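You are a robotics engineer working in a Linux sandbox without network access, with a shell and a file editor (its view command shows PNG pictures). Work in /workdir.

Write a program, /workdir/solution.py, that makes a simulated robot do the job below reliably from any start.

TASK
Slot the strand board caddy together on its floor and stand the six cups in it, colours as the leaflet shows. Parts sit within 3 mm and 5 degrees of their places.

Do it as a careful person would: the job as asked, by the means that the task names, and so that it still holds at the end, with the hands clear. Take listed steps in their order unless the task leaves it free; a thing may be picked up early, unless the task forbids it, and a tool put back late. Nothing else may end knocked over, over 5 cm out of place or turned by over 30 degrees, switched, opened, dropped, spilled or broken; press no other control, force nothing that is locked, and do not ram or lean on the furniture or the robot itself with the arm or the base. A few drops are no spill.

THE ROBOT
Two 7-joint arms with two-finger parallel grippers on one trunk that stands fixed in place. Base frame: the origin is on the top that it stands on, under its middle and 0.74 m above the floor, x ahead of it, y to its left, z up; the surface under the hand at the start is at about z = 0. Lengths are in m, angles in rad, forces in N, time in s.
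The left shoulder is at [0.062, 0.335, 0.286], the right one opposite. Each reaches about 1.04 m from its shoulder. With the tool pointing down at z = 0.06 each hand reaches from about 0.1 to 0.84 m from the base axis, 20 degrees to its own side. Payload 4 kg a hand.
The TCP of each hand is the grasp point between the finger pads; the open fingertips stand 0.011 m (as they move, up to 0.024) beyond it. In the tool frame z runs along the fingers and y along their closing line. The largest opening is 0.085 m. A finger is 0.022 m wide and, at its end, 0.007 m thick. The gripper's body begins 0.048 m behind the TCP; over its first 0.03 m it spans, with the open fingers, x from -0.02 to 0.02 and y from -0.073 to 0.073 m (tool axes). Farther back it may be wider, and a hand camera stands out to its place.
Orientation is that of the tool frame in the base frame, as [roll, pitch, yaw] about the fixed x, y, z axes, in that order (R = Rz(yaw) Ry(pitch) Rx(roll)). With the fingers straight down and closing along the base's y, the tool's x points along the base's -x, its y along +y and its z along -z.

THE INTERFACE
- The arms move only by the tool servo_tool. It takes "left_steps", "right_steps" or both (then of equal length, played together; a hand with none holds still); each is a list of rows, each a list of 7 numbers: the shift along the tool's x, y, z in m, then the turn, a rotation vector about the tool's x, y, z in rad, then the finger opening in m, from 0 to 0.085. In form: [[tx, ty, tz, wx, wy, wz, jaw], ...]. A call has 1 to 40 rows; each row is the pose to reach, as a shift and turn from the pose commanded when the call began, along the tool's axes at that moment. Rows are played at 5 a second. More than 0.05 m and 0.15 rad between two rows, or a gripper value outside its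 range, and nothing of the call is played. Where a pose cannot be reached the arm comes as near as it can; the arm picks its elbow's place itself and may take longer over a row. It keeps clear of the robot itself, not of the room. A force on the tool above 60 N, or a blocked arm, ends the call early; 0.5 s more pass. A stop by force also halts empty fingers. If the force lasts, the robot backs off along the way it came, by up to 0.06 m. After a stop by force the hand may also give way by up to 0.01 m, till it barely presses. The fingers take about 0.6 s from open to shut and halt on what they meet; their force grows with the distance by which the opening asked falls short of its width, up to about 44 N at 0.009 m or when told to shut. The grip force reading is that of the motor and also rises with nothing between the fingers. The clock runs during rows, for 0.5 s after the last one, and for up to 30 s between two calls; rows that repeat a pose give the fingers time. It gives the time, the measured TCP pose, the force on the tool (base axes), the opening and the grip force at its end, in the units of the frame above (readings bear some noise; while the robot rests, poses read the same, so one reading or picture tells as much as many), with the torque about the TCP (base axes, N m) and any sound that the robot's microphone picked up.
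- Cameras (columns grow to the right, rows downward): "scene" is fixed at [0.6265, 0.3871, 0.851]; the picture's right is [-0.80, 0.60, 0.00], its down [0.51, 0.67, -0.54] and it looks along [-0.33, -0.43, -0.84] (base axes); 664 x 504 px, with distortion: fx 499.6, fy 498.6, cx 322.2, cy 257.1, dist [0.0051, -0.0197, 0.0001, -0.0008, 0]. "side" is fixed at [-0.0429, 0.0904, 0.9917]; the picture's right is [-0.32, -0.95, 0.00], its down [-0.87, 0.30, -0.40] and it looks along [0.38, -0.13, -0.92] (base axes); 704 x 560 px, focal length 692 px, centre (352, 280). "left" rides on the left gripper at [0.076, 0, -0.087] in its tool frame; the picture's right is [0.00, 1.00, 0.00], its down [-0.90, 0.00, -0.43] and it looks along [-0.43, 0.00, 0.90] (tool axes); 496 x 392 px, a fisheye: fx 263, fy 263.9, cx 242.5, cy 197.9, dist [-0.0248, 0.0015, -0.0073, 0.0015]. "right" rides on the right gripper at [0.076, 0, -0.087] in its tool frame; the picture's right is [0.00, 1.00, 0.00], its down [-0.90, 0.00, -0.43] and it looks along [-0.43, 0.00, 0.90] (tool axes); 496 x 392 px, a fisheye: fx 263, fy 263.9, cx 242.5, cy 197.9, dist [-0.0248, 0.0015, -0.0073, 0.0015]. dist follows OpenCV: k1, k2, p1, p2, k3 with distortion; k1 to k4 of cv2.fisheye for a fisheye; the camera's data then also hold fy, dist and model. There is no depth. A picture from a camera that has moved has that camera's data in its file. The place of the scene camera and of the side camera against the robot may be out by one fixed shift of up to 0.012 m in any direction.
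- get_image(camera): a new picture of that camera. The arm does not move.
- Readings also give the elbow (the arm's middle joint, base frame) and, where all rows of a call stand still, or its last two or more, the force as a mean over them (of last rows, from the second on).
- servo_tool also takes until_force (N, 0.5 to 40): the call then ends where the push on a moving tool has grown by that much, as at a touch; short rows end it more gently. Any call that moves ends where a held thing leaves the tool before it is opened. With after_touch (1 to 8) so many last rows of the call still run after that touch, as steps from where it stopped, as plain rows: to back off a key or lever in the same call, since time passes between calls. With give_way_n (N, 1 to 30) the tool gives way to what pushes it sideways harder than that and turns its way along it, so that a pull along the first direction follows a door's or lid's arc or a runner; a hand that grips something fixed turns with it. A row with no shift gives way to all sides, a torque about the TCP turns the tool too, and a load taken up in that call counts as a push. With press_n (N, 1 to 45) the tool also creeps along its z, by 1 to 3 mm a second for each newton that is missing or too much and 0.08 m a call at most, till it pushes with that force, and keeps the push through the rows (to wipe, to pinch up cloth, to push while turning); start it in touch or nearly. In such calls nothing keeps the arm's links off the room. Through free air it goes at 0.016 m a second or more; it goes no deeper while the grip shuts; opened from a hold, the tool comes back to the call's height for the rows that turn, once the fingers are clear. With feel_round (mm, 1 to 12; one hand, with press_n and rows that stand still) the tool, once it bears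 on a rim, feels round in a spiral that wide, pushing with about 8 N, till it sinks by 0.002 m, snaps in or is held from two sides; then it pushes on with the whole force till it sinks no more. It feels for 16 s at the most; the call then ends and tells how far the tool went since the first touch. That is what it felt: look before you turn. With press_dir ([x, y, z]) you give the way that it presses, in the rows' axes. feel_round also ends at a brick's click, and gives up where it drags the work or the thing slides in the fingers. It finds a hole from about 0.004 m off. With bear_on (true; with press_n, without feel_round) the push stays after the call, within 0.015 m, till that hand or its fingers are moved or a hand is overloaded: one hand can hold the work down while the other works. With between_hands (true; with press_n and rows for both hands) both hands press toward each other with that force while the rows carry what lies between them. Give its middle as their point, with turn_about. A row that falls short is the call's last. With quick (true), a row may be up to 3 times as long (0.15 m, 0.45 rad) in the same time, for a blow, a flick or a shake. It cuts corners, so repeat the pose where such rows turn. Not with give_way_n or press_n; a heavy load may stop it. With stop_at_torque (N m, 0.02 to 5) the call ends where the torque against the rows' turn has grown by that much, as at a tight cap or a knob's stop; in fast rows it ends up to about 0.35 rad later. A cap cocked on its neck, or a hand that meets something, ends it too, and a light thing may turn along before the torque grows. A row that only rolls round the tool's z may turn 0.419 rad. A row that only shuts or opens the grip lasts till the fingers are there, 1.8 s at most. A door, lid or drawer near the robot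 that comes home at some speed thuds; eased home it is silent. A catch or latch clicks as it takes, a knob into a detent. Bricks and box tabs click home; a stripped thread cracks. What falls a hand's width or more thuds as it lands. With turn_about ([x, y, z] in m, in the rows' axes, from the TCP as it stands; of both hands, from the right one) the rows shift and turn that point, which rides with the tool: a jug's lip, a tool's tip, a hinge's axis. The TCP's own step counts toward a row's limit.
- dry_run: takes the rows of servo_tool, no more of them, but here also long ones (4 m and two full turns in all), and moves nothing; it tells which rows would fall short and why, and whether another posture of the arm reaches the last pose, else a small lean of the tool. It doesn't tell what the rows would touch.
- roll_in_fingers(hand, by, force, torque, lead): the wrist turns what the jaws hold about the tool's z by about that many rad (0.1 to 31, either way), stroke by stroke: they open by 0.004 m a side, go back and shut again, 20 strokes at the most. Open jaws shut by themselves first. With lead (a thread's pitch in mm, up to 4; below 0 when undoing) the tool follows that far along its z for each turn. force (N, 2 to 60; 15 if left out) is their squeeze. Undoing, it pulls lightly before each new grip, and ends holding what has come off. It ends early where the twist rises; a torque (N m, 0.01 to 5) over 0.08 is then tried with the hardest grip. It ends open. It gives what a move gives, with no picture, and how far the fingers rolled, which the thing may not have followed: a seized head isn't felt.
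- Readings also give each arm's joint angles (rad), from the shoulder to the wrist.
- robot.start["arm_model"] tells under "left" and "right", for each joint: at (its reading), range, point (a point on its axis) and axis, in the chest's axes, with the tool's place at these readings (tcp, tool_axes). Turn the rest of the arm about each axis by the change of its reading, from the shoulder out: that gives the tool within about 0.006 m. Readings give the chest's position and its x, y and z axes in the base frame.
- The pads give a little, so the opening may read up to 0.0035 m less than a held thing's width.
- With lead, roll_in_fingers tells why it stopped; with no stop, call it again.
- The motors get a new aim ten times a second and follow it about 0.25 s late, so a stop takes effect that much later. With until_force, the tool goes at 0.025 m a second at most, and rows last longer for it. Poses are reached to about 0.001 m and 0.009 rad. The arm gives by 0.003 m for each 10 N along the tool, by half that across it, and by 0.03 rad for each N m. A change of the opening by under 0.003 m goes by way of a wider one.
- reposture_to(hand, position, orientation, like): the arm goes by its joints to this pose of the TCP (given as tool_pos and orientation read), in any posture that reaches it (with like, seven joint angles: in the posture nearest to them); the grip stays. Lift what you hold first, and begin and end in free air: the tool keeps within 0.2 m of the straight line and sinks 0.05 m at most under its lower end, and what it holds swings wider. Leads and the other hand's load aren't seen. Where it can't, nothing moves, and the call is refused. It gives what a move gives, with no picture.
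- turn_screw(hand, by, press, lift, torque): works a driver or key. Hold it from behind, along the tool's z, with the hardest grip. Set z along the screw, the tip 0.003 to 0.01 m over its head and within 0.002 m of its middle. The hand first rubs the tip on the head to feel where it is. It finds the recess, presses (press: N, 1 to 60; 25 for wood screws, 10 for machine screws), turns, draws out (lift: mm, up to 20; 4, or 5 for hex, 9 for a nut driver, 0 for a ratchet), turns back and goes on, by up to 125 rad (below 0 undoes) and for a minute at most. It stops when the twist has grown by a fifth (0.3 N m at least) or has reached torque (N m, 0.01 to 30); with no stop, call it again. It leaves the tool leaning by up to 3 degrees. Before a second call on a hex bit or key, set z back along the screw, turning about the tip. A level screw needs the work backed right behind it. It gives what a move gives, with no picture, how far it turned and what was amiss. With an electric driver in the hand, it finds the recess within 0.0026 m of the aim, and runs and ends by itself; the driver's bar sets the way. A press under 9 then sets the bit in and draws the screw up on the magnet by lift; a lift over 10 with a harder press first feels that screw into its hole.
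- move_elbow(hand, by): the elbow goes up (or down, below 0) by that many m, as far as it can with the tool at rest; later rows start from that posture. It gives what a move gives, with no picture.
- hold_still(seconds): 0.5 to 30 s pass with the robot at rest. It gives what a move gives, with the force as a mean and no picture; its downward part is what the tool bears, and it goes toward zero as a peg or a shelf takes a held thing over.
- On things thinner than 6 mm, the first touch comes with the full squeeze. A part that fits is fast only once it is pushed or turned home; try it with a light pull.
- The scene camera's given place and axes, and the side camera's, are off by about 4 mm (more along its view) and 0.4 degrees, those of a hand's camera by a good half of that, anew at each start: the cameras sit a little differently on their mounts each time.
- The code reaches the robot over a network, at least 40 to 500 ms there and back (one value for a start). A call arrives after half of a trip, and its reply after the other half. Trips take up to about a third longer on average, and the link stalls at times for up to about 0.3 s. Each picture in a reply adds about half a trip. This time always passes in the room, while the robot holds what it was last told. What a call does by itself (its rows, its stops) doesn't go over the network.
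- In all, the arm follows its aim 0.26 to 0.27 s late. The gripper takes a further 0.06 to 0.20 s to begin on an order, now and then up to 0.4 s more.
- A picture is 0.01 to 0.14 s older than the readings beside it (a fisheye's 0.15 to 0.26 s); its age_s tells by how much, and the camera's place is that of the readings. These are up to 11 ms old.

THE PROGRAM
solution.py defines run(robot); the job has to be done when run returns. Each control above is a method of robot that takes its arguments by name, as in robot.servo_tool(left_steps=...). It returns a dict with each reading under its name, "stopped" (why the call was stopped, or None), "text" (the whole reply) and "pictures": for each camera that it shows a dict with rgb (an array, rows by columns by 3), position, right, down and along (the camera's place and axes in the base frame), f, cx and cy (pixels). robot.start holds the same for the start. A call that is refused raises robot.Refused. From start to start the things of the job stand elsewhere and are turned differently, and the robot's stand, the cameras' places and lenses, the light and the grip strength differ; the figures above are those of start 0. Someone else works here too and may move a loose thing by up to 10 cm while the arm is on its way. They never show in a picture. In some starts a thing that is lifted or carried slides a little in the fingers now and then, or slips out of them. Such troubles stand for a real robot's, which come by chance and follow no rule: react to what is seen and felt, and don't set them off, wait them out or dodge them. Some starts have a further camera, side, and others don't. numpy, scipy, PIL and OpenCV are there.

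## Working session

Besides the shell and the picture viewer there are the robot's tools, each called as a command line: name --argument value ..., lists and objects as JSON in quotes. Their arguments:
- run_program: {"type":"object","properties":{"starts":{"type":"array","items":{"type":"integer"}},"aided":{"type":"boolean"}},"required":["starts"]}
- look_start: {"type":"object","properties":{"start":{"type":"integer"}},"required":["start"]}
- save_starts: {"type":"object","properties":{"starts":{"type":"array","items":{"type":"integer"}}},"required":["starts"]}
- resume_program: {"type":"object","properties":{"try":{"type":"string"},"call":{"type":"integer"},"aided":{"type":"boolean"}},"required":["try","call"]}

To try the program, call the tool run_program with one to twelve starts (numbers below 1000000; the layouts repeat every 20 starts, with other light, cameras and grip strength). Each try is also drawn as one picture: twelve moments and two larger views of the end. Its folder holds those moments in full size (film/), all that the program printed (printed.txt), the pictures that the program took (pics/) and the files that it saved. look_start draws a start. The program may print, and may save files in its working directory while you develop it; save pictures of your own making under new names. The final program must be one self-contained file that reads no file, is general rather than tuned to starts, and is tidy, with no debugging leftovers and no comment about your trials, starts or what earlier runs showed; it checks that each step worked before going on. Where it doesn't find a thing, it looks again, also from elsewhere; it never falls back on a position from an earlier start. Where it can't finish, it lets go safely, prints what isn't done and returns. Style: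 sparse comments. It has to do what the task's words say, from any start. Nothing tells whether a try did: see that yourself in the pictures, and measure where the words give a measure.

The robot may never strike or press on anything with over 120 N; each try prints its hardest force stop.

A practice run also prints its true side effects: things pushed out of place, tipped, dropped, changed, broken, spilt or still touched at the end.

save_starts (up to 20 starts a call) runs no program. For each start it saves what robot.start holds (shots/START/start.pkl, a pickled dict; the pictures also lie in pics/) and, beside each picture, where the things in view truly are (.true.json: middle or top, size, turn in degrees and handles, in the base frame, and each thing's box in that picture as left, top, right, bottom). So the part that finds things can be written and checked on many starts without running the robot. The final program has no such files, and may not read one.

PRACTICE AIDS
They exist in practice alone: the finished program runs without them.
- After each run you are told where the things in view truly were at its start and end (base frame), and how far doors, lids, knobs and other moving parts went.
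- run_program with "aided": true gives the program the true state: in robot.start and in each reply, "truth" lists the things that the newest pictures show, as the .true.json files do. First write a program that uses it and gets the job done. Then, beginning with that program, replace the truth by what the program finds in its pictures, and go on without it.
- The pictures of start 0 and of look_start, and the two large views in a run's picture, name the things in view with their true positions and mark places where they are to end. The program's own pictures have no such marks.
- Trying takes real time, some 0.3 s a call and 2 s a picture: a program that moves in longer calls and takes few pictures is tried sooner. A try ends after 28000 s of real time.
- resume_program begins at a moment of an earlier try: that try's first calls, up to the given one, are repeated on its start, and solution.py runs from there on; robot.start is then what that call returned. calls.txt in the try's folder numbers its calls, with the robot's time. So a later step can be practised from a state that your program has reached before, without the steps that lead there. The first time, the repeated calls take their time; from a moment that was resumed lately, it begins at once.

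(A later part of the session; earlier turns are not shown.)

```bash
cd /workdir; cat src/g_plan.py
```

```text
# ---------------------------------------------------------------- grips and places

LIFT = 0.075


class Grip:
    """A tool pose in a thing's frame, with the opening to come with and the width between the pads."""

    def __init__(self, pad, inset, jaw, width, cost, drop=0.0):
        self.pose = pad @ shift(z=inset - tip_reach(width))
        self.jaw, self.width, self.cost, self.drop = jaw, width, cost, drop


def board_grips(kind):
    top, depths = {'side': (WALL, (0.035, 0.028)), 'cross': (WALL, (0.024,)), 'handle': (0.12, (0.036, 0.024))}[kind]
    for depth, flip, lean in itertools.product(depths, (0, np.pi), (0, 0.17, -0.17, 0.35, -0.35, 0.52, -0.52)):
        height = top - depth + 0.012 * np.cos(lean) + 0.011 * abs(np.sin(lean))
        yield Grip(pointing_down((0, 0, height), flip, lean), 0.012, 0.022, THICK, 6 * lean ** 2 + 60 * (depths[0] - depth))


def cup_grips():
    slope = CUP_HALF * (1 - CUP_TAPER) / CUP_TOP
    for drop, quarter, lean in itertools.product((0.007, 0), range(4), (0, 0.2, -0.2, 0.45, -0.45, 0.7, -0.7)):
        turn, cost = flat(0, 0, quarter * np.pi / 2), 10 * lean ** 2 + (drop == 0)
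        height = CUP_TOP - 0.0142 - drop + 0.007 * np.cos(lean) + 0.011 * abs(np.sin(lean))
        yield Grip(turn @ pointing_down((0, 0, height), 0, lean), 0.007, 0.066, 2 * CUP_HALF, cost, drop)
        wall = turn @ frame((0, CUP_HALF - 0.001 - slope * drop, height), (-slope, 0, 0))
        for flip in (0, np.pi):
            yield Grip(wall @ pointing_down((0, 0, 0), flip, lean), 0.007, 0.014, 0.0028, 0.7 + cost, drop)


def rough_board_grips(kind):
    """Across the board's width from either face, and across its thickness from all round."""
    spans = {'side': [(0.063, -TAB, WALL), (0.015, 0, WALL)], 'cross': [(0.047, 0, WALL), (0.018, 0, WALL)],
             'handle': [(0.025, 0.1, 0.12), (0.014, 0, 0.074), (0.103, 0, WALL)]}[kind]
    for (x, low, high), end, face, flip, lean in itertools.product(spans, (-1, 1), (-1, 1), (0, np.pi), (0, 0.3, -0.3)):
        pad = frame((end * x, 0, (low + high) / 2), (face * np.pi / 2, 0, 0)) @ pointing_down((0, 0, 0.011 * abs(np.sin(lean))), flip, lean)
        for inset, spare in ((0.009, 0.011), (0.002, 0.011)):
            yield Grip(pad, inset, min(0.085, high - low + spare), high - low, 150 * x ** 2 + 12 * lean ** 2 + 0.5 * (inset < 0.005))
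    shape = SHAPES[kind]
    patch = np.array(list(itertools.product(np.arange(-0.01, 0.011, 0.004), [0], np.arange(-0.026, 0, 0.004))))
    for lean, offset in itertools.product(np.arange(0, 6.2, np.pi / 8), np.arange(-0.09, 0.1, 0.03)):
        for depth in np.arange(-0.12, 0.04, 0.003):
            tip = pointing_down(shape.middle, 0, lean) @ shift(offset, 0, depth)
            if (gaps(shape.planes, apply(tip, patch)) < 0.0005).sum() >= 20:
                yield from (Grip(tip @ flat(0, 0, flip), 0, 0.019, THICK, 0.5 + 150 * (offset ** 2 + depth ** 2)) for flip in (0, np.pi))
                break


def rough_cup_grips():
    for quarter, lean, inset in itertools.product(range(4), np.arange(0, 6.2, np.pi / 12), (0.003, -0.008)):
        yield Grip(pointing_down((0, 0, CUP_TOP / 2), quarter * np.pi / 2, lean), inset, 0.064, 0.0492, 1 + (inset < 0))


def keeping_off(kind, grips):
    """Those grips in which the hand's body and camera keep off the thing."""
    return [g for g in grips if gaps(gripper(g.width)[0][:5], apply(inv(g.pose), SHAPES[kind].skin)).min() > 0.012]


GRIPS = {kind: keeping_off(kind, cup_grips() if kind == 'cup' else board_grips(kind)) for kind in ('side', 'cross', 'handle', 'cup')}


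def rough_grips(kind):
    """Grips that will do to pick up a thing that is astray."""
    return keeping_off(kind, rough_cup_grips() if kind == 'cup' else rough_board_grips(kind))


class Place:
    """Where a thing is to go, in its parent's frame. At entry above that it may first touch; at rim it must fit."""

    def __init__(self, parent, local, entry=0.0, rim=None, aside=0.0, lie=np.eye(4)):
        self.parent, self.local, self.entry, self.aside, self.lie = parent, local, entry, aside, lie
        self.rim = entry if rim is None else rim

    def pose(self, turn, offset=np.eye(4)):
        return (np.eye(4) if self.parent is None else self.parent.pose) @ self.local @ offset @ flat(0, 0, turn) @ self.lie

    def hover(self, turn):
        return self.pose(turn, shift(0, self.aside, self.entry + 0.03))


def lying(kind, roll):
    """The pose of a thing that rests at the origin, rolled about its x."""
    shape = SHAPES[kind]
    T = frame(turn=(roll, 0, 0)) @ shift(*-shape.middle)
    return raised(T, -apply(T, shape.corners)[:, 2].min())


class Move:
    def __init__(self, arm, body, grip, place, turn):
        self.arm, self.body, self.grip, self.place, self.turn = arm, body, grip, place, turn
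        self.drop = grip.drop if place.entry else 0.0

    def short_of_grip(self, distance):
        pick = self.body.pose @ self.grip.pose
        return pick @ shift(z=-distance) if self.body.astray else raised(pick, distance)

    def poses(self):
        """Above the thing, on it, above its place and in its place."""
        put = raised(self.place.pose(self.turn) @ self.grip.pose, self.drop)
        return self.short_of_grip(LIFT), self.short_of_grip(0), self.place.hover(self.turn) @ self.grip.pose, put

    def cost(self, which=(0, 1, 2, 3)):
        poses, total = self.poses(), self.grip.cost
        for i in which:
            total += self.arm.strain(poses[i]) / 2 if np.isfinite(total) else 0
        return total


class Planner(Watcher):
    """Chooses arm, grip and way."""

    def __init__(self, robot):
        super().__init__(robot)
        self.mishaps, self.known, self.floor_shift = [], {}, None

    def rooms(self, arm, body, joints=None, hands=()):
        """The room with the thing and without it; the other arm is parked unless its joints are given."""
        other = self.other(arm)
        links = other.capsules(other.park_joints) if joints is None else other.capsules(joints)[:4]
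        return [Room([b for b in self.things if b is not without] + list(hands), links, self.walls, True) for without in (None, body)]

    def lift_off(self, move, room, pick):
        """The way up with the thing in hand; a loose one may be drawn away from what overhangs it."""
        load = apply(move.body.pose, move.body.shape.skin[::2]) + (0, 0, 0.01)
        slants = [(0, 0)] + [(0.012, 0), (-0.012, 0), (0, 0.012), (0, -0.012)] * (move.body.parent is None)

        def gap(slant):
            return min(0.005, *(room.gap(load + (*slant, z), 0.01) for z in (0.003, 0.03, 0.06)))
        bend = shift(*max(slants, key=gap), 0.015) @ pick
        clear = raised(bend, 0.015)
        return straight(pick, bend, 0.006) + straight(bend, clear, 0.01) + straight(clear, raised(bend, LIFT - 0.015))

    def descent(self, arm, upper, lower, jaw, room, free):
        """The joints above a pose that the empty hand can get down to, or None."""
        key = arm, room, jaw, tuple(lower.round(4).ravel())
            start = (arm.elbow_up(arm.joints), arm.aim) if arm is self.active else (arm.ready_joints, arm.ready)
            way = free.hand_clear(arm, lower, jaw, 0.002) and room.route(arm, *start, upper, jaw)
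            self.known[key] = way[1] if way and free.trace(arm, way[1], straight(upper, lower), jaw, 0.002) is not None else None

    def reaches(self, move, room, free):
        above, pick = move.poses()[:2]
        if free.hand_clear(move.arm, pick, move.grip.width, 0.001):
            return self.descent(move.arm, above, pick, move.grip.jaw, room, free)
        return None

    def feasible(self, move, room, free, onward=None):
        """The joints at the end of the move, or None if it cannot be made."""
        arm, jaw, onward = move.arm, move.grip.jaw, onward or free
        _, pick, hover, put = move.poses()
        if not (free.hand_clear(arm, pick, jaw, 0.002) and onward.hand_clear(arm, put, jaw, 0.002)):
            return None
        if self.descent(arm, hover, put, jaw, onward, onward) is None or (q := self.reaches(move, room, free)) is None:
            return None
        lifted = self.lift_off(move, onward, pick)[-1]
        q = onward.trace(arm, q, [lifted], jaw, 0.002)
        load = apply(inv(move.grip.pose), move.body.shape.skin)
        way = None if q is None else onward.route(arm, arm.elbow_up(q), lifted, hover, jaw, load)
        return way and onward.trace(arm, way[1], straight(hover, put), jaw, 0.002)

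    def plan(self, bodies, places, grips=None, turns=None):
        """The easiest move of one of these things to one of these places, or None."""
        options, rooms, self.known = [], {}, {}
        for arm, body in itertools.product(self.arms, bodies):
            rooms[arm, body] = room, free = self.rooms(arm, body)
            for grip in grips or GRIPS[body.kind]:
                moves = [Move(arm, body, grip, place, turn) for place in places for turn in turns or body.turns]
                if moves and np.isfinite(moves[0].cost((0, 1))) and free.hand_clear(arm, moves[0].poses()[1], grip.jaw, 0.002):
                    for move in moves:
                        yaws = [arm.polar(T)[3] for T in move.poses()[1::2]]
                        extra = 0.5 * (arm is not self.active) + 3 * self.mishaps.count((arm, body, grip))
                        options.append((move.cost() + extra + 0.05 * abs(yaws[0] - yaws[1]), move))
        options = sorted((option for option in options if np.isfinite(option[0])), key=lambda option: option[0])
        return next((m for _, m in options if self.feasible(m, *rooms[m.arm, m.body]) is not None), None)

    def way_in(self, arm, body, grips, places, room):
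        """The easiest move with one of these grips whose end the arm can get to, or None."""
        moves = [Move(arm, body, grip, place, turn) for grip in grips for place in places for turn in body.turns]
        costs = [places.index(move.place) + move.cost((2, 3)) for move in moves]
        moves = [moves[i] for i in np.argsort(costs) if np.isfinite(costs[i])]
        return next((m for m in moves if self.descent(arm, *m.poses()[2:], m.grip.jaw, room, room) is not None), None)

    def hand_over_options(self, giver, body, places):
        taker, (room, free) = self.other(giver), self.rooms(giver, body)
        spots = ((0.38, 0, 0.24), (0.3, 0, 0.3), (0.46, 0, 0.32), (0.38, 0.1, 0.3), (0.38, -0.1, 0.3))
        air = [Place(None, flat(x, y, yaw, z), lie=frame(turn=(roll, 0, 0)) @ shift(*-body.shape.middle))
               for (x, y, z), yaw, roll in itertools.product(spots, np.arange(12) * np.pi / 6, np.arange(-2, 3) * np.pi / 4)]
        onward = self.rooms(taker, body)[1]
        seconds = [(move, move.cost((2, 3)) + np.array([taker.strain(spot.pose(0) @ grip.pose) for spot in air]))
                   for grip in GRIPS[body.kind] if (move := self.way_in(taker, body, [grip], places, onward))]
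        firsts = sorted((Move(giver, body, grip, air[0], 0) for grip in rough_grips(body.kind)), key=lambda m: m.cost((0, 1)))
        count = 0
        for first in firsts:
            grip, cost = first.grip, first.cost((0, 1)) + 3 * self.mishaps.count((giver, body, first.grip))
            if count == 10 or not np.isfinite(cost):
                return
            mates = [s for s in seconds if hands_apart(grip, s[0].grip)] if free.hand_clear(giver, first.poses()[1], grip.jaw, 0.002) else []
            if mates and self.reaches(first, room, free) is not None:
                count += 1
                costs = cost + np.array([giver.strain(spot.pose(0) @ grip.pose) for spot in air]) + [mate[1] for mate in mates]
                for i, j in zip(*np.unravel_index(np.argsort(costs, axis=None)[:12], costs.shape)):
                    yield costs[i, j], Move(giver, body, grip, air[j], 0), mates[i][0], (room, free), onward

    def plan_hand_over(self, body, places):
        """One arm's move into the air and the other's from there, or None."""
        self.known, was = {}, body.local
        options = [o for giver in self.arms for o in self.hand_over_options(giver, body, places) if np.isfinite(o[0])]
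        for _, first, second, rooms, onward in sorted(options, key=lambda option: option[0]):
            joints = self.feasible(first, *rooms)
            if joints is not None:
                body.local, active, self.active = first.place.pose(0), self.active, None
                hand = hand_body(body.local @ first.grip.pose, first.grip.width)
                works = self.feasible(second, *self.rooms(second.arm, body, joints, [hand]), onward) is not None
                body.local, self.active = was, active
                if works:
                    return first, second
        return None

    def table_places(self, body, roll=0.0, count=10):
        """Bare places on the table, those first that both arms reach best."""
        room, lie = Room([b for b in self.things if b is not body], [], self.walls), lying(body.kind, roll)
        size, half = (0.065, 0) if body.kind == 'cup' else (0.08 if body.kind == 'handle' else 0.045, body.shape.corners[:, 0].max() - 0.02)
        line = np.unique([(x, 0, 0.012) for x in np.linspace(-half, half, 5)], axis=0)
        patch = (line[:, None] + [(r * np.cos(a), r * np.sin(a), 0) for r in (0.02, size / 2, size) for a in np.arange(0, 6.2, 0.3)]).reshape(-1, 3)
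        spots = []
        for x, y, turn in itertools.product(np.arange(0.09, 0.66, 0.03), np.arange(-0.51, 0.6, 0.03), range(4 if half else 1)):
            T = flat(x, y, heading(self.floor.pose) + turn * np.pi / 4)
            if all(self.found.bare_round(*p[:2]) > size for p in apply(T, line)):
                if room.gap(apply(T, patch), 0.02) > 0.008 and room.robot_gap(apply(T, patch), []) > 0.03:
                    spots.append((max(abs(np.hypot(*(arm.shoulder[:2] - (x, y))) - 0.42) for arm in self.arms), T))
        spread = []
        for _, T in sorted(spots, key=lambda spot: spot[0]):
            if all(apart(T, other)[0] > 0.055 for other in spread):
                spread.append(T)
        return [Place(None, T, lie=lie) for T in spread[:count]]

    def stations(self, body):
        """Where a thing can be stood for a while."""
        if body.kind == 'cup':
            return self.table_places(body)
        taken = [round(b.local[1, 3] / RACK_PITCH) + 3 for b in self.things if b.parent is self.rack]
        return [Place(self.rack, rack_slot(i, body.kind), RACK_TOP - RACK_FOOT) for i, made_for in enumerate(RACK_ORDER)
                if i not in taken and (made_for == 'cross') == (body.kind == 'cross')]

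    def plan_retrieval(self, body, places):
        """The moves that take a thing that is astray to its place, or at least to where it lies better."""
        for goals in (places, self.stations(body)):
            if move := self.plan([body], goals):
                return [move]
        if body.kind == 'cup':
            moves = self.plan_righting(body)
        else:
            moves = self.plan_hand_over(body, places + self.stations(body)) or self.plan_clearing(body)
        if not moves:
            raise Trouble(f'the {body} lies where no hand can take it')
        return moves

    def plan_clearing(self, body):
        """Stand a board on the bare table, or else lay it there."""
        for roll in (0, np.pi / 2, -np.pi / 2):
            spots = [spot for spot in self.table_places(body, roll) if np.linalg.norm(spot.local[:2, 3] - body.middle[:2]) > 0.05]
            if move := self.plan([body], spots[:5], rough_grips(body.kind)):
                return [move]
        return None

    def plan_righting(self, body):
        """Stand a cup upright, or else lay it where that can be done."""
        grips, was = rough_grips('cup'), body.local
        if move := self.plan([body], self.table_places(body, 0, 6), grips):
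            return [move]
        for spot, turn in itertools.product(self.table_places(body, np.pi / 2, 6), body.turns):
            if move := self.plan([body], [spot], grips, [turn]):
                body.local = spot.pose(turn)
                onward = self.plan([body], self.table_places(body, 0, 3), grips)
                body.local = was
                if onward:
                    return [move]
        return None


def hands_apart(first, second):
    """Whether two hands can come to and hold one thing with these grips."""
    return all(gaps(gripper(first.jaw)[0], apply(inv(first.pose) @ second.pose @ shift(z=-d), gripper(second.jaw)[1])).min() > 0.012
               for d in (0, 0.03, 0.06))
```

```bash
cd /workdir; cat src/d_motion.py src/e_driver.py
```

```text
# ---------------------------------------------------------------- arms

HAND_LENGTH = 0.3095
POLE = [((0, 0, 0.1), (-0.14, 0, 0.57), 0.022), ((-0.14, 0, 0.57), (-0.13, 0, 0.8), 0.03),
        ((-0.11, -0.03, 0.84), (-0.11, 0.03, 0.84), 0.07)]


class Arm:
    def __init__(self, name, start):
        model, chest = start['arm_model'][name], np.array(start['chest position'])
        self.name, self.sign = name, np.sign(-model['axis'][6][2] * model['tool_axes'][2][2])
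        self.zero, self.limits = np.array(model['at']), np.array(model['range'])
        self.points, self.axes = np.array(model['point']) + chest, unit(np.array(model['axis']))
        self.home = frame(model['tcp'] + chest, Rotation.from_matrix(np.array(model['tool_axes']).T).as_rotvec())
        self.shoulder = np.r_[self.points[0, :2], self.points[1, 2]]
        self.mount, self.jaw, self.held, self.grip, self.grain = Mount(), 0.085, None, None, None
        self.update(start)
        self.aim, self.camera = self.pose, inv(self.pose) @ camera_pose(start['pictures'][name])
        inward = -0.15 * np.sign(self.shoulder[1])
        self.ready, self.parked = self.from_polar(0.36, inward, 0.42, 0, 0, 0), self.from_polar(0.2, inward, 0.82, 0, 0, 1.25)
        self.tucked = self.from_polar(0.22, inward, 0.42, 0, 0, 0)
        q = self.elbow_up(self.reach(self.joints, self.sweep(self.joints, self.pose, self.tucked)))
        self.ready_joints = self.elbow_up(self.reach(q, self.sweep(q, self.tucked, self.ready)))
        self.park_joints = self.reach(self.ready_joints, self.sweep(self.ready_joints, self.ready, self.parked))

    def update(self, reply):
        def get(key):
            return np.array(reply[f'{self.name}_{key}'], float)
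        self.pose = frame(get('tool_pos'), Rotation.from_euler('xyz', get('orientation')).as_rotvec())
        self.joints, self.force, self.moment = get('joint angles'), get('force'), get('moment')
        self.opening = float(get('opening'))

    def forward(self, q):
        turns = Rotation.from_rotvec(self.axes * (q - self.zero)[:, None]).as_matrix()
        T, points, axes = np.eye(4), np.zeros((7, 3)), np.zeros((7, 3))
        for i in range(7):
            points[i], axes[i] = T[:3, :3] @ self.points[i] + T[:3, 3], T[:3, :3] @ self.axes[i]
            T[:3, :3] = T[:3, :3] @ turns[i]
            T[:3, 3] = points[i] - T[:3, :3] @ self.points[i]
        return T @ self.home, points, axes

    @staticmethod
    def jacobian(T, points, axes):
        return np.vstack([np.cross(axes, T[:3, 3] - points).T, axes.T])

    def in_range(self, q, spare=0.0):
        room = np.minimum(q - self.limits[:, 0], self.limits[:, 1] - q) - spare
        return np.all(room > (0.15, 0.1, 0.15, 0.02, 0.15, 0.05, 0.15)) and q[3] > 0.3 + 3 * spare

    def follow(self, q, goal):
        """The joints after a short move by least joint motion, as the arm makes it; None if out of range."""
        for _ in range(8):
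            T, points, axes = self.forward(q)
            error = np.r_[goal[:3, 3] - T[:3, 3], Rotation.from_matrix(goal[:3, :3] @ T[:3, :3].T).as_rotvec()]
            if np.abs(error).max() < 5e-4:
                return q if self.in_range(q) else None
            J = self.jacobian(T, points, axes)
            q = q + J.T @ np.linalg.solve(J @ J.T + 1e-4 * np.eye(6), error)
        return None

    def elbow(self, q):
        return self.forward(q)[1][3]

    def elbow_up(self, q):
        """The posture for the same tool pose with the elbow at its highest."""
        goal = self.forward(q)[0]
        for _ in range(40):
            way = 0.12 * np.linalg.svd(self.jacobian(*self.forward(q)))[2][-1]
            near = [p for p in (self.follow(q + way, goal), self.follow(q - way, goal)) if p is not None]
            best = max([q] + near, key=lambda p: self.elbow(p)[2])
            if best is q:
                break
            q = best
        return q

    def capsules(self, q):
        """Column, upper arm, forearm, wrist and hand."""
        T, p, _ = self.forward(q)
        return [(self.shoulder * (1, 1, 0), self.shoulder, 0.048), (p[1], p[3], 0.055), (p[3], p[5], 0.05),
                (p[5], apply(T, (0, 0, -0.15)), 0.048), (apply(T, (0.015, 0, -0.15)), apply(T, (0.015, 0, -0.05)), 0.085)]

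    def polar(self, T):
        """Wrist radius and bearing from the shoulder, tool height, tool yaw against the bearing, and tool lean."""
        wrist = apply(T, (0, 0, -HAND_LENGTH)) - self.shoulder
        bearing = np.arctan2(wrist[1], wrist[0])
        axis = np.cross((0, 0, -1), T[:3, 2])
        lean = unit(axis) * np.arctan2(np.linalg.norm(axis), -T[2, 2])
        upright = frame(turn=-lean) @ T
        return np.r_[np.hypot(*wrist[:2]), bearing, T[2, 3], wrap(heading(upright) - bearing), (lean @ upright[:3, :3])[:2]]

    def from_polar(self, radius, bearing, z, yaw, *lean):
        T = flat(0, 0, bearing + yaw) @ DOWN @ frame(turn=(*lean, 0))
        T[:3, 3] = self.shoulder + radius * np.array([np.cos(bearing), np.sin(bearing), 0]) + HAND_LENGTH * T[:3, 2]
        T[2, 3] = z
        return T

    def sweep(self, q, start, goal, bulge=0.0, step=0.04, turn=0.13, upright=False):
        """Poses round the shoulder, with the tool turning the way that the wrist allows, maybe upright at half way."""
        a, b = self.polar(start), self.polar(goal)
        a[3] = self.sign * q[6] + wrap(a[3] - self.sign * q[6])
        out = np.r_[4 * bulge, 0, 0, 0, -2 * upright * (a + b)[4:]]
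        return paced(lambda f: self.from_polar(*(a + f * (b - a) + f * (1 - f) * out)), step, turn)

    def reach(self, q, poses):
        for T in poses:
            q = None if q is None else self.follow(q, T)
        return q

    def strain(self, T):
        """A rough cost of a tool pose; infinite where it is out of reach."""
        radius, bearing, _, yaw, *lean = self.polar(T)
        span = np.linalg.norm(apply(T, (0, 0, -HAND_LENGTH)) - self.shoulder)
        if not 0.256 < span < 0.715 or radius < 0.12 or abs(yaw) > 2.85 or abs(bearing) > 2.2 or T[2, 2] > 0.1:
            return np.inf
        other_column = np.linalg.norm(apply(T, gripper(0.04)[1][::4])[:, :2] - self.shoulder[:2] * (1, -1), axis=1).min()
        excess = np.maximum(0, [(0.31 - span) / 0.05, (span - 0.64) / 0.07, (abs(yaw) - 2.0) / 0.7, np.hypot(*lean) - 0.3,
                                (0.076 - other_column) / 0.007])
        return excess @ excess


def raised(T, dz):
    return shift(z=dz) @ T


def blend(A, B):
    turn = twist(inv(A) @ B)
    return lambda f: A @ frame(f * turn[:3], f * turn[3:])


def paced(way, step, turn):
    """Poses along way(0..1), at most step and turn apart, eased in and out."""
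    marks = np.linspace(0, 1, 13)
    poses = [way(f) for f in marks]
    strides = np.array([apart(a, b) for a, b in zip(poses, poses[1:])])
    effort = np.r_[0, np.cumsum(np.maximum(strides[:, 0] / step, strides[:, 1] / turn))]
    if effort[-1] < 1e-3:
        return []
    for n in itertools.count(1):
        pace = np.minimum(1, np.minimum(np.arange(1, n + 1), np.arange(n, 0, -1)) / 2.5)
        if pace.sum() >= effort[-1]:
            return [way(f) for f in np.interp(np.cumsum(pace) / pace.sum(), effort / effort[-1], marks)]


def straight(A, B, step=0.03, turn=0.1):
    return paced(blend(A, B), step, turn)


def segment_gap(points, a, b):
    a, along = np.asarray(a, float), np.subtract(b, a)
    t = np.clip((points - a) @ along / (along @ along), 0, 1)
    return np.linalg.norm(points - a - t[:, None] * along, axis=1)


class Room:
    """What one arm must keep clear of. Plans are made with room to spare."""

    def __init__(self, bodies, capsules, walls, spare=False):
        self.spare = spare
        self.bodies = [(placed_planes(b.shape.planes, b.pose), apply(b.pose, b.shape.corners)) for b in bodies]
        self.bodies = [(planes, c.min(axis=0), c.max(axis=0)) for planes, c in self.bodies]
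        self.capsules, self.walls = POLE + capsules, walls
        self.other_arm = [(a, b, radius + 0.007) for a, b, radius in capsules]

    def gap(self, points, within):
        best = min(points[:, 2].min() + 0.002, (self.walls - points[:, :2]).min())
        for planes, low, high in self.bodies:
            near = points[np.all((points > low - within) & (points < high + within), axis=1)]
            if len(near):
                best = min(best, gaps(planes, near).min())
        return best

    def robot_gap(self, points, own):
        return min(segment_gap(points, a, b).min() - r for a, b, r in self.capsules + own)

    def hand_clear(self, arm, T, jaw, margin, own=()):
        points = apply(T, gripper(jaw)[1])
        column = (arm.shoulder * (1, 1, 0), arm.shoulder, 0.052)
        return self.gap(points, 0.02) > margin and self.robot_gap(points[::3], [column, *own, *self.other_arm]) > 0.004 + 0.002 * self.spare

    def clear(self, arm, q, T, jaw, margin, load=None, sag=0.0):
        if not arm.in_range(q, 0.06 * self.spare):
            return False
        links, extra = arm.capsules(q), 0.006 * self.spare
        for i, (a, b, radius) in enumerate(links[1:4]):
            points = np.linspace(a, b, 12)
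            if min(self.gap(points, 0.08), self.robot_gap(points, links[:1] if i == 2 else []) - 0.01) < radius + 0.008 + extra:
                return False
        if not self.hand_clear(arm, T, jaw, margin, links[1:2]):
            return False
        if load is not None:
            points = apply(T, load)
            points = np.vstack([points, points - (0, 0, sag)]) if sag else points
            return self.gap(points, 0.02) > margin and self.robot_gap(points, links[:2]) > 0.015
        return True

    def trace(self, arm, q, poses, jaw, margin, load=None, sag=0.0):
        """The joints at the end of these poses, or None if one is out of reach or not clear."""
        for T in poses:
            q = arm.follow(q, T)
            if q is None or not self.clear(arm, q, T, jaw, margin, load, sag):
                return None
        return q

    def route(self, arm, q, start, goal, jaw, load=None):
        """The lowest clear way up, across and down: its poses and the joints at its end, or None."""
        step, turn = (0.04, 0.13) if load is None else (0.03, 0.11)
        end = arm.reach(q, arm.sweep(q, start, goal, 0, 0.08, 0.3))
        if end is not None and not self.clear(arm, end, goal, jaw, 0.001, load):
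            return None
        lowest = max(start[2, 3], goal[2, 3]) if max(start[2, 3], goal[2, 3]) < 0.25 else min(start[2, 3], goal[2, 3])
        styles = [(0, False)] + [(0, True)] * int(max(start[2, 2], goal[2, 2]) > -0.97) + [(0.1, False), (-0.1, False)]
        for (bulge, upright), rise in itertools.product(styles, (0, 0.03, 0.06, 0.1, 0.15, 0.22)):
            over = [raised(T, max(0, lowest + rise - T[2, 3])) for T in (start, goal)]
            legs = [(straight(start, over[0], step), -0.002, 0),
                    (arm.sweep(q, *over, bulge, step, turn, upright), 0.013 + 0.002 * self.spare, 0.012),
                    (straight(over[1], goal, step), 0.001 + 0.002 * self.spare, 0)]
            end = q
            for poses, margin, sag in legs:
                end = None if end is None else self.trace(arm, end, poses, jaw, margin, load, sag)
            if end is not None:
                return [T for leg in legs for T in leg[0]], end
        return None


class Driver:
    """Moves the arms and takes pictures."""

    def __init__(self, robot):
        self.robot = robot
        self.arms = [Arm(name, robot.start) for name in ('left', 'right')]
        self.fixed = {name: Mount() for name in robot.start['pictures'] if name not in ('left', 'right')}
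        self.things = [Body('foot', np.eye(4), colour='robot')]
        self.walls = np.array([0.68, max(0.435, self.arms[0].pose[1, 3] + 0.3)])
        self.reply, self.active, self.latest = robot.start, None, None

    def other(self, arm):
        return self.arms[1 - self.arms.index(arm)]

    def note(self, reply):
        self.reply = reply
        for arm in self.arms:
            arm.update(reply)
        return reply['stopped']

    def room(self, arm, without=None):
        other = self.other(arm)
        bodies = [b for b in self.things if b not in (without, arm.held)] + [hand_body(other.pose, other.opening)]
        return Room(bodies, other.capsules(other.joints)[:4], self.walls)

    def play(self, arm, poses, rest=0, **options):
        """Follow the poses; gives the reason if the arm was stopped."""
        poses, stopped = list(poses) or [arm.aim], None
        poses += poses[-1:] * rest
        while poses and not stopped:
            n = next((i for i, T in enumerate(poses[:40]) if apart(arm.aim, T)[1] > 2.9), 40)
            part, poses = poses[:n], poses[n:]
            way = [arm.aim] + part
            rows = [[*map(float, twist(inv(arm.aim) @ T)), float(arm.jaw)] for T in part]
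            stopped = self.note(self.robot.servo_tool(**{arm.name + '_steps': rows}, **options))
            if stopped and 'lies on the row' in stopped:
                marks = [blend(a, b)(f) for a, b in zip(way, way[1:]) for f in np.linspace(0, 1, 11)]
                arm.aim = min(marks, key=lambda T: np.dot(apart(T, arm.pose), (1, 0.02)))
            else:
                arm.aim = arm.pose if stopped else part[-1]
            LOG('stopped', arm, stopped, options)
            self.check_holds(arm, way)
        return stopped

    def check_holds(self, moved, way):
        for arm in self.arms:
            if arm.held and arm.opening < 0.5 * arm.grip.width:
                way = way if arm is moved else [arm.pose]
                now = np.argmin([apart(T, arm.pose)[0] for T in way])
                raise Lost(arm, [way[max(0, now - rows)][:3, 3] for rows in (3, 9, 0)])

    @staticmethod
    def trim(arm, share=1.0):
        """In free air, take up what the commanded pose has drifted from the measured one."""
        arm.aim = blend(arm.aim, arm.pose)(share)

    def settle(self, arm, goal, slack=0.004):
        for _ in range(4):
            if np.all(np.less(apart(arm.pose, goal), (slack, 6 * slack))):
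                self.trim(arm, 0.7)
                return True
            before = arm.pose
            if self.play(arm, [arm.aim], rest=3):
                return False
            if np.all(np.less(apart(arm.pose, before), (0.0004, 0.002))):
                if apart(arm.pose, goal)[0] > 0.03:
                    break
                self.trim(arm)
                if self.play(arm, straight(arm.aim, goal), rest=2):
                    return False
        self.trim(arm)
        return np.all(np.less(apart(arm.pose, goal), (2 * slack, 12 * slack)))

    def glide(self, arm, poses):
        stopped = self.play(arm, poses, rest=3)
        if stopped:
            raise Trouble(f'the {arm.name} arm was stopped on its way: {stopped}')

    def rise(self, arm, height, way=(0, 0, 1)):
        """Straight up, or along the given way, slowly at first."""
        clear, end = (shift(*np.multiply(way, d)) @ arm.aim for d in (min(height, 0.03), height))
        self.play(arm, straight(arm.aim, clear, 0.008) + straight(clear, end), rest=2)

    def lift_elbow(self, arm, slack):
        way = arm.elbow(arm.elbow_up(arm.joints)) - arm.elbow(arm.joints)
        if np.linalg.norm(way) > slack:
            with contextlib.suppress(self.robot.Refused):
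                self.note(self.robot.move_elbow(hand=arm.name, by=float(way[2] + 0.02)))
            self.trim(arm)

    def travel(self, arm, goal, jaw=None):
        """Go to a pose through free air; False if there is no clear way."""
        width = arm.opening if arm.held else jaw or arm.jaw
        load = None if arm.held is None else apply(arm.held.local, arm.held.shape.skin)
        for slack in (0.08, 0.015, 0.015):
            self.lift_elbow(arm, slack)
            found = self.room(arm).route(arm, arm.joints, arm.aim, goal, width, load)
            if found is not None:
                arm.jaw = jaw or arm.jaw
                self.glide(arm, found[0])
                LOG('joints', arm, found[1])
                return self.settle(arm, goal)
        return False

    def set_jaw(self, arm, jaw):
        arm.jaw = jaw
        self.play(arm, [arm.aim], rest=3)

    def as_view(self, name, picture):
        links = POLE + [link for arm in self.arms for link in arm.capsules(arm.joints)[:3 if arm.name == name else 5]]
        if name in self.fixed:
            return View(picture, self.fixed[name], links=links)
        arm = next(arm for arm in self.arms if arm.name == name)
        arm.pose = camera_pose(picture) @ inv(arm.camera)
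        return View(picture, arm.mount, arm.pose, arm.opening, links)

    def view(self, name):
        self.latest = self.as_view(name, self.robot.get_image(camera=name)['pictures'][name])
        return self.latest

    def unpark(self, arm):
        if apart(arm.aim, arm.parked)[0] < 0.03:
            self.glide(arm, arm.sweep(arm.joints, arm.aim, arm.ready))

    def park(self, arm):
        if apart(arm.aim, arm.parked)[0] > 0.03:
            if not self.travel(arm, arm.ready):
                raise Trouble(f'the {arm.name} arm cannot get out of the way')
            self.lift_elbow(arm, 0.015)
            self.glide(arm, arm.sweep(arm.joints, arm.aim, arm.parked))
```

```bash
cd /workdir; cat src/f_watch.py; cat dev_tail.py x6.py build.sh
```

```text
# ---------------------------------------------------------------- keeping track

IN_FINGERS = np.array([0.003, 0.0005, 0.006, 0.005, 0.06, 0.005])


class Watcher(Driver):
    """Finds the things and follows where they go."""

    def family(self, root):
        return [b for b in self.things if root in lineage(b)]

    def roots(self):
        return [b for b in self.things if b.parent is None and not b.astray and b.kind not in ('foot', 'leaflet')]

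    def over(self, arm, point, z, yaw):
        way = point[:2] - arm.shoulder[:2]
        return arm.from_polar(np.clip(np.linalg.norm(way), 0.24, 0.64), np.arctan2(way[1], way[0]), z, yaw, 0, 0)

    def survey(self):
        views = [self.as_view(name, picture) for name, picture in self.robot.start['pictures'].items()]
        for arm in self.arms:
            self.glide(arm, straight(arm.aim, raised(arm.aim, max(0.0, 0.38 - arm.aim[2, 3]))))
            if arm.joints[1] < 0:  # A flipped shoulder rights itself with the hand drawn in.
                self.glide(arm, arm.sweep(arm.joints, arm.aim, arm.tucked))
                self.lift_elbow(arm, 0.015)
        for radius, bearing, yaw in ((0.27, -0.35, 1.9), (0.3, -0.6, -1.0), (0.4, 0.0, -1.9)):
            for arm in sorted(self.arms, key=lambda a: -abs(a.pose[1, 3])):
                side = np.sign(arm.shoulder[1])
                for goal in (arm.from_polar(radius, bearing * side, 0.42, yaw * side, 0, 0), arm.ready):
                    if self.travel(arm, goal):
                        views.append(self.view(arm.name))
            views += [self.view(name) for name in self.fixed]
            found = Findings(views)
            LOG('survey', views, found)
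            if not found.missing:
                break
        else:
            raise Trouble('not found: ' + ', '.join(found.missing))
        self.found, self.floor, self.rack, self.walls = found, found.floor, found.rack, found.table
        self.things += [found.floor, found.rack] + found.boards + found.cups + found.leaflets
        for arm in sorted(self.arms, key=lambda a: -np.linalg.norm(a.shoulder - self.rack.pose[:3, 3])):
            self.take_arm(arm)
            self.calibrate(arm)

    def calibrate(self, arm):
        """See the floor from four sides to learn how the hand's camera sits."""
        for _ in range(3):
            views = []
            for yaw, z, back in ((1.9, 0.13, 0.0), (0.6, 0.2, 0.09), (-0.6, 0.13, 0.0), (-1.9, 0.2, 0.09)):
                goal = self.over(arm, self.floor.pose[:3, 3], z, yaw)
                if any(self.travel(arm, goal @ shift(x), 0.085) for x in (back, 0)):
                    views.append(self.view(arm.name))
            fit = Fit(views, [self.floor], self.things, {self.floor: PLANAR, arm.mount: MOUNT_PLAY}, ROUGH)
            LOG('calibrate', arm, views, fit)
            if len(views) > 1 and min(fit.agreement(view=view)[0] for view in views) > 0.6:
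                return
            fit.undo()
            self.search(arm, self.floor)
        raise Trouble(f'the {arm.name} camera does not agree with itself on the floor')

    def take_arm(self, arm):
        self.park(self.other(arm))
        self.unpark(arm)
        self.active = arm

    def rate(self, view, root, reaches):
        """Fit a thing to a view; gives how well its edges and colours bear the fit out, from 0 to 2."""
        family = self.family(root)
        fit = Fit([view], family, self.things, {root: PLANAR}, reaches)
        agreement, count = fit.agreement()
        self.last_fit = fit  # LOG
        return (agreement + likeness([view], family, self.things)[0]) * (count > 14 and agreement > 0.35)

    def locate(self, view, root, reaches=ROUGH):
        """Measure a thing where it was, or else find it round there."""
        was = root.local
        best_score, best = self.rate(view, root, reaches), root.local
        LOG('look', None, view, self.last_fit)
        if best_score < 1.65:
            chart = Chart([view], was[:2, 3] - 0.32, was[:2, 3] + 0.32)
            twins = [b for b in self.things if b is not root and (b.kind, b.colour) == (root.kind, root.colour)]
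            for _, T in standing_guesses(chart, root, 3):
                for turn in {'cup': (0, 0.5, -0.5), 'floor': (0,), 'rack': np.arange(4) * np.pi / 2}[root.kind]:
                    root.local = T @ flat(0, 0, turn)
                    score = self.rate(view, root, ROUGH) - 0.05
                    free = all(apart(root.pose, b.pose)[0] > 0.04 for b in twins) and apart(root.pose, was)[0] < 0.2
                    if free and score > best_score and likeness([view], self.family(root), self.things)[1] > 0.3:
                        best, best_score = root.local, score
            LOG('say', 'refind', str(root), mm(inv(was) @ best), best_score)
        root.local = best if best_score > 1.25 else was
        return best_score > 1.25

    def search(self, arm, root):
        """Look for a thing from higher up and from other sides."""
        for z, yaw in ((0.3, 0.0), (0.34, 1.7), (0.34, -1.7)):
            if self.travel(arm, self.over(arm, root.pose[:3, 3], z, yaw)):
                if self.locate(self.view(arm.name), root):
                    return
        if root.kind != 'cup':
            raise Trouble(f'the {root} is not to be seen')
        self.find_fallen(arm, root, [root.middle])

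    def stereo_pairs(self, arm, spot, height):
        pairs = []
        for yaw in (1.9, 0, -1.9):
            goals = [self.over(arm, spot, height, yaw) @ shift(0.024, y) for y in (-0.025, 0.025)]
            pairs.append([self.view(arm.name) for goal in goals if self.travel(arm, goal, 0.085)])
        return [pair for pair in pairs if len(pair) == 2]

    def find_fallen(self, arm, body, spots):
        """Find a thing that may lie anyhow, first near these spots and then all round them."""
        body.parent, body.astray = None, True
        self.things = [b for b in self.things if b is not body]
        spots = list(spots) + [spots[0] + (x, y, 0) for x, y in ((0, 0.2), (0, -0.2), (0.15, 0), (-0.15, 0))]
        for attempt in range(8):
            spot = np.r_[spots[0][:2], 0.03]
            if attempt > 1:
                arm = min(self.arms, key=lambda a: abs(np.linalg.norm(a.shoulder - spot) - 0.5) + 0.15 * (a is arm) * (attempt == 2))
            self.take_arm(arm)
            pairs = self.stereo_pairs(arm, spot, 0.2) or self.stereo_pairs(arm, spot, 0.3)
            for view in itertools.chain(*pairs): LOG('keep', view, 'fallen')
            for root in self.roots() if pairs else ():
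                sights = [likeness(pair[:1], self.family(root), self.things)[1] for pair in pairs]
                if max(sights) > 0.6 and np.linalg.norm(root.middle - spot) < 0.3:
                    self.locate(pairs[np.argmax(sights)][0], root)
            score = (find_cup if body.kind == 'cup' else find_board)(body, pairs, self.things, spot) if pairs else 0
            LOG('say', 'NOTE found', str(body), '%.2f' % score, np.round(body.middle * 1000), body.pose[:3, 2].round(2), 'spot', np.round(spot * 1000))
            off = np.linalg.norm((body.middle - spot)[:2])
            if score > (1.45 if body.kind == 'cup' else 1.0) and off < 0.14:
                self.things.append(body)
                return
            spots = [body.middle] + spots[1:] if score > 0.9 and off > 0.07 else spots[1:] + spots[:1]
        raise Trouble(f'the {body} has fallen and is not to be seen')

    def look_round(self, arm, body, above, jaw):
        """Measure a thing that is astray from about the pose above its grip; False if it is not as expected."""
        views = [self.view(arm.name) for y in (-0.035, 0.035, 0) if self.travel(arm, above @ shift(0, y), jaw)]
        other = self.other(arm)
        fit = Fit(views, [body], self.things + [hand_body(other.pose, other.opening)], {body: ANY_WAY / 3}, ROUGH)
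        LOG('look', arm, views, fit)
        agreement, count = fit.agreement()
        if agreement < 0.5 or count < 30:
            fit.undo()
        return agreement >= 0.5 and count >= 30

    def watch(self, view):
        """Follow things that are no longer where they stood; gives those that cannot be found in this view."""
        gone = []
        for root in self.roots():
            share, sight = likeness([view], self.family(root), self.things)
            if sight > 0.5 and share < 0.5 + 0.1 * (root.kind != 'cup'):
                LOG('say', 'amiss', str(root), share, sight)
                if not self.locate(view, root):
                    gone.append(root)
        return gone

    def follow_held(self, arm, view):
        body = arm.held
        was = body.local
        if arm.grain is None:
            pads = Body('cup', np.eye(4), arm)
            body.parent = pads
            fit = Fit([view], [body], self.things, {pads: IN_FINGERS}, ROUGH[1:])
            match, slid = fit.agreement()[0], np.any(np.greater(apart(was, pads.local @ was), (0.003, 0.055)))
            body.parent, body.local = arm, pads.local @ was if slid and match > 0.6 else was
        else:
            pose, match = arm.grain.slid(view, was)
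            body.local = pose if match > 0.25 else was
        LOG('held', body, was, match)

    def glance(self, arm, root):
        """Measure anew what the hand holds and the thing that it touches."""
        view = self.view(arm.name)
        self.follow_held(arm, view)
        fit = Fit([view], self.family(root), self.things, {root: PLANAR}, FINE)
        LOG('look', arm, view, fit)
        if fit.agreement()[0] < 0.55:
            fit.undo()

    def look(self, arm, root, reaches=FINE):
        """Measure a thing, and what the hand holds, anew; False if the thing was far from where it stood."""
        view, was = self.view(arm.name), root.pose
        if arm.held:
            self.follow_held(arm, view)
        gone = self.watch(view) if self.locate(view, root, reaches) else [root]
        if gone:
            self.rise(arm, 0.05)
        for thing in gone:
            if thing is root or not arm.held:
                self.search(arm, thing)
        gone = [thing for thing in gone if thing is root or not arm.held]
        return not gone and apart(was, root.pose)[0] < 0.012


# ---- dev only
import pickle as _pk, time as _time
np.set_printoptions(suppress=True, linewidth=200)
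def mm(T): t=twist(T); return np.round(np.r_[t[:3]*1000,t[3:]*1000],1)
_n=[0]
def dump(name,obj): _pk.dump(obj,open(name+'.pkl','wb'))
def pack(v): return dict(pic=v.data,hand=v.hand,jaw=v.jaw,mount=v.mount.local,tint=v.mount.tint,links=v.links)
def _draw(view,fit,scale=2):
    im=cv2.resize(view.rgb,None,fx=scale,fy=scale,interpolation=cv2.INTER_CUBIC).clip(0,255).astype(np.uint8)
    for v,b,e in (fit.found if fit else []):
        if v is not view: continue
        p,r=fit.residual(v,b,e)
        for q,rr,w in zip(v.lens(p),r,e[3]): cv2.circle(im,tuple(np.int32(((q+0.5)*scale-0.5)*16).tolist()),14,(0,255,0) if abs(rr)<1 and w>0.15 else (255,0,255),-1,cv2.LINE_AA,4)
    return im[...,::-1]
JOB=[None]
def _state():
    j=JOB[0]
    return [(b.kind,b.colour,b.pose) for b in j.things]
def LOG(what,*a):
    j=JOB[0]; t=j.reply['t']
    if what in('look','calibrate'):
        arm,views,fit=a; views=views if isinstance(views,list) else [views]
        for v in views:
            _n[0]+=1
            cv2.imwrite('fit%03d.jpg'%_n[0],_draw(v,fit),[1,88])
            d=pack(v); d['things']=_state(); dump('view%03d'%_n[0],d)
        print('%.0f %s#%d'%(t,what,_n[0]),end='')
        for th in fit.free:
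            print('',str(th) if isinstance(th,Body) else 'mount',mm(inv(fit.origin[th])@th.local),'sd',np.round(fit.spread[th]*1000,2),'ag %.2f %d'%fit.agreement(th if isinstance(th,Body) else None))
    elif what=='say': print('%.0f'%t,*a)
    else:
        arm,goal,stopped=a
        R=arm.pose[:3,:3]
        print('%.0f %s'%(t,what),'err',mm(inv(goal)@arm.pose),'aim',mm(inv(goal)@arm.aim)[:3],'F',np.round(R.T@arm.force,1),'M',np.round(R.T@arm.moment,2),'op %.1f'%(arm.opening*1000),(stopped or '')[:60])
def from_truth(job,number):
    import json,glob
    seen={}
    for f in glob.glob('/workdir/shots/%d/pics/*.true.json'%(number%20)):
        for t in json.load(open(f))['things']: seen[(t['name'],tuple(t['centre']))]=t
    T=list(seen.values())
    def P(t,z=0): return flat(*t['centre'][:2],np.radians(t['yaw']),z)
    job.floor=Body('floor',P([t for t in T if t['name']=='caddy floor'][0],FLOOR_TOP))
    h=[t for t in T if t['name']=='handle board'][0]
    job.rack=Body('rack',P(h)@shift(0,-3*RACK_PITCH,0),colour='rack')
    job.boards=[Body(k,rack_slot(i,k),job.rack) for i,k in enumerate(RACK_ORDER)]
    job.cups=[Body('cup',P(t),colour=t['name'].split()[0]) for t in T if t['name'].endswith('parts cup')]
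    job.things+=[job.floor,job.rack]+job.boards+job.cups
    for t in T:
        if t['name']=='caddy leaflet': job.things.append(Body('leaflet',P(t)@shift(0,-0.0965,0),colour='paper'))
def which_start(robot):
    import json,glob
    for s in range(20):
        d=_pk.load(open('/workdir/shots/%d/start.pkl'%s,'rb'))
        if np.abs(np.array(d['left_tool_pos'])-robot.start['left_tool_pos']).max()<0.002: return s
def checkpoint(name):
    j=JOB[0]; r=j.robot; j.robot=None; rp=j.reply; j.reply={'t':rp['t']}
    _pk.dump(_freeze(j),open('/workdir/ck/%s.pkl'%name,'wb')); j.robot=r; j.reply=rp
    print('CHECKPOINT',name,'t',rp['t'])
class _Pick(_pk.Pickler):
    def persistent_id(self,o):
        if isinstance(o,Shape): return ('shape',[k for k,v in SHAPES.items() if v is o][0])
        if isinstance(o,type) and o.__name__ in globals() and globals()[o.__name__] is o and o.__module__==Body.__module__: return ('class',o.__name__)
class _Unpick(_pk.Unpickler):
    def persistent_load(self,p): return SHAPES[p[1]] if p[0]=='shape' else globals()[p[1]]
def _freeze(j):
    import io; f=io.BytesIO(); _Pick(f).dump(j); return f.getvalue()
def restore(name,robot):
    import io; j=_Unpick(io.BytesIO(_pk.load(open('/workdir/ck/%s.pkl'%name,'rb')))).load(); j.robot=robot; JOB[0]=j
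    if robot is not None and 'left_tool_pos' in robot.start: j.note(robot.start)
    return j
_LOG0=LOG
def _LOG1(what,*a):
    if what=='trouble':
        import traceback; j=JOB[0]
        print('%.0f TROUBLE'%j.reply['t'],a[0],j.reply['stopped'])
        if not isinstance(a[0],Trouble): print(traceback.format_exc()[-1500:])
        try:
            checkpoint('t%s'%which_start(j.robot))
            for n in list(j.fixed)+[a.name for a in j.arms if a is j.active]: _LOG1('keep',j.view(n),'end')
        except Exception: print(traceback.format_exc()[-500:])
    elif what=='keep':
        v,label=a; _n[0]+=1
        d=pack(v); d['things']=_state(); d['label']=label; dump('view%03d'%_n[0],d); cv2.imwrite('fit%03d.jpg'%_n[0],_draw(v,None),[1,88])
        print('   keep#%d'%_n[0],label)
    elif what=='joints':
        arm,q=a
        if np.abs(q-arm.joints).max()>0.15: print('   joints differ',np.round(arm.joints,2),'expected',np.round(q,2))
    elif what=='survey':
        views,f=a; dump('survey',[pack(v) for v in views]); print('survey',len(views),f.missing,f.pattern,f.table.round(2),len(f.leaflets))
    elif what=='stopped':
        arm,s,o=a
        if s and not ('until_force' in o and 'changed' in s): print('%.0f STOP'%JOB[0].reply['t'],s[:260],'op %.1f'%(arm.opening*1000),mm(arm.pose)[:3])
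    elif what=='held':
        b,was,m=a; d=mm(b.local@inv(was))[[0,2,4]]
        if np.abs(d*[1,1,0.1]).max()>0.8 or m<0.4: print('   SLID',d,'match %.2f'%m)
    else: _LOG0(what,*a)
def LOG(what,*a):
    import contextlib
    with open('log.txt','a') as f, contextlib.redirect_stdout(f): _LOG1(what,*a)
def revive(robot,path,number):
    """Job from a saved view of an earlier try (for resume_program)."""
    import types
    st=_pk.load(open('/workdir/shots/%d/start.pkl'%number,'rb')); d=_pk.load(open(path,'rb'))
    j=Job(types.SimpleNamespace(start=st)); j.robot=robot; JOB[0]=j; j.note(robot.start)
    for a in j.arms: a.aim=a.pose; a.mount.local=d['mount']; a.mount.fitted=True
    j.things=[Body(k,T,colour=c) for k,c,T in d['things']]
    j.floor,j.rack=j.things[1:3]; j.boards=j.things[3:10]
    for b in j.boards:
        near=np.linalg.norm(b.pose[:2,3]-j.floor.pose[:2,3])<0.11
        b.put(b.pose,j.floor if near else j.rack)
    return j

def install_drops(job,rng):
    """dev only: open the jaws somewhere on the way"""
    job.drop=False
    glide=Job.glide
    def dropping(self,arm,poses):
        poses=list(poses)
        if not (self.drop and arm.held and len(poses)>3): return glide(self,arm,poses)
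        self.drop=False
        k=int(rng.integers(0,len(poses)))
        if arm.held.kind=='cup' and rng.random()<0.75:
            poses=poses[:k+1]; glide(self,arm,poses)
            for lean in rng.permutation([0.8,-0.8]):
                goal=raised(arm.aim,0.03)@frame(turn=(0,lean,0))
                if self.travel(arm,goal): break
            poses=[arm.aim]; k=1
        poses+=poses[-1:]*7
        part=poses[:k+6]
        for a in range(0,len(part),40):
            rows=[[*map(float,twist(inv(arm.aim)@T)),float(min(0.085,arm.grip.width+0.01) if k-1<=a+i<=k+2 else 0)] for i,T in enumerate(part[a:a+40])]
            st=self.note(self.robot.servo_tool(**{arm.name+'_steps':rows})); arm.aim=arm.pose if st else part[a:a+40][-1]
            if st: break
        LOG('say','NOTE dropped',str(arm.held),k,len(poses)-7,mm(poses[k])[:3],'now',mm(arm.pose)[:3],(st or '')[:50])
        self.note(self.robot.servo_tool(**{arm.name+'_steps':[[0.0]*7]*4}))
        self.check_holds(arm,part)
    Job.glide=dropping

_run=run
def run(robot):
    n=which_start(robot); seed=int(abs(robot.start['left_force'][0])*10+robot.start['pictures']['scene']['rgb'].sum())%100000
    rng=np.random.default_rng(seed)
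    stages={int(rng.integers(0,8)),*map(int,rng.choice([1,2,3,4,5,6],2,replace=False)+100)}; count={'b':0,'c':100}; seen=set()
    put=Job.put
    def counted(self,move):
        if not hasattr(self,'drop'): install_drops(self,rng)
        key='c' if move.body.kind=='cup' else 'b'
        if (move.body,move.body.kind=='handle' and move.place.parent is self.floor) not in seen:
            seen.add((move.body,move.body.kind=='handle' and move.place.parent is self.floor))
            self.drop=count[key]+(key=='c') in stages; count[key]+=1
        put(self,move)
    Job.put=counted
    _run(robot)
#!/bin/bash
cd /workdir; cat src/*.py > solution.py; for f in "$@"; do cat $f >> solution.py; done
```

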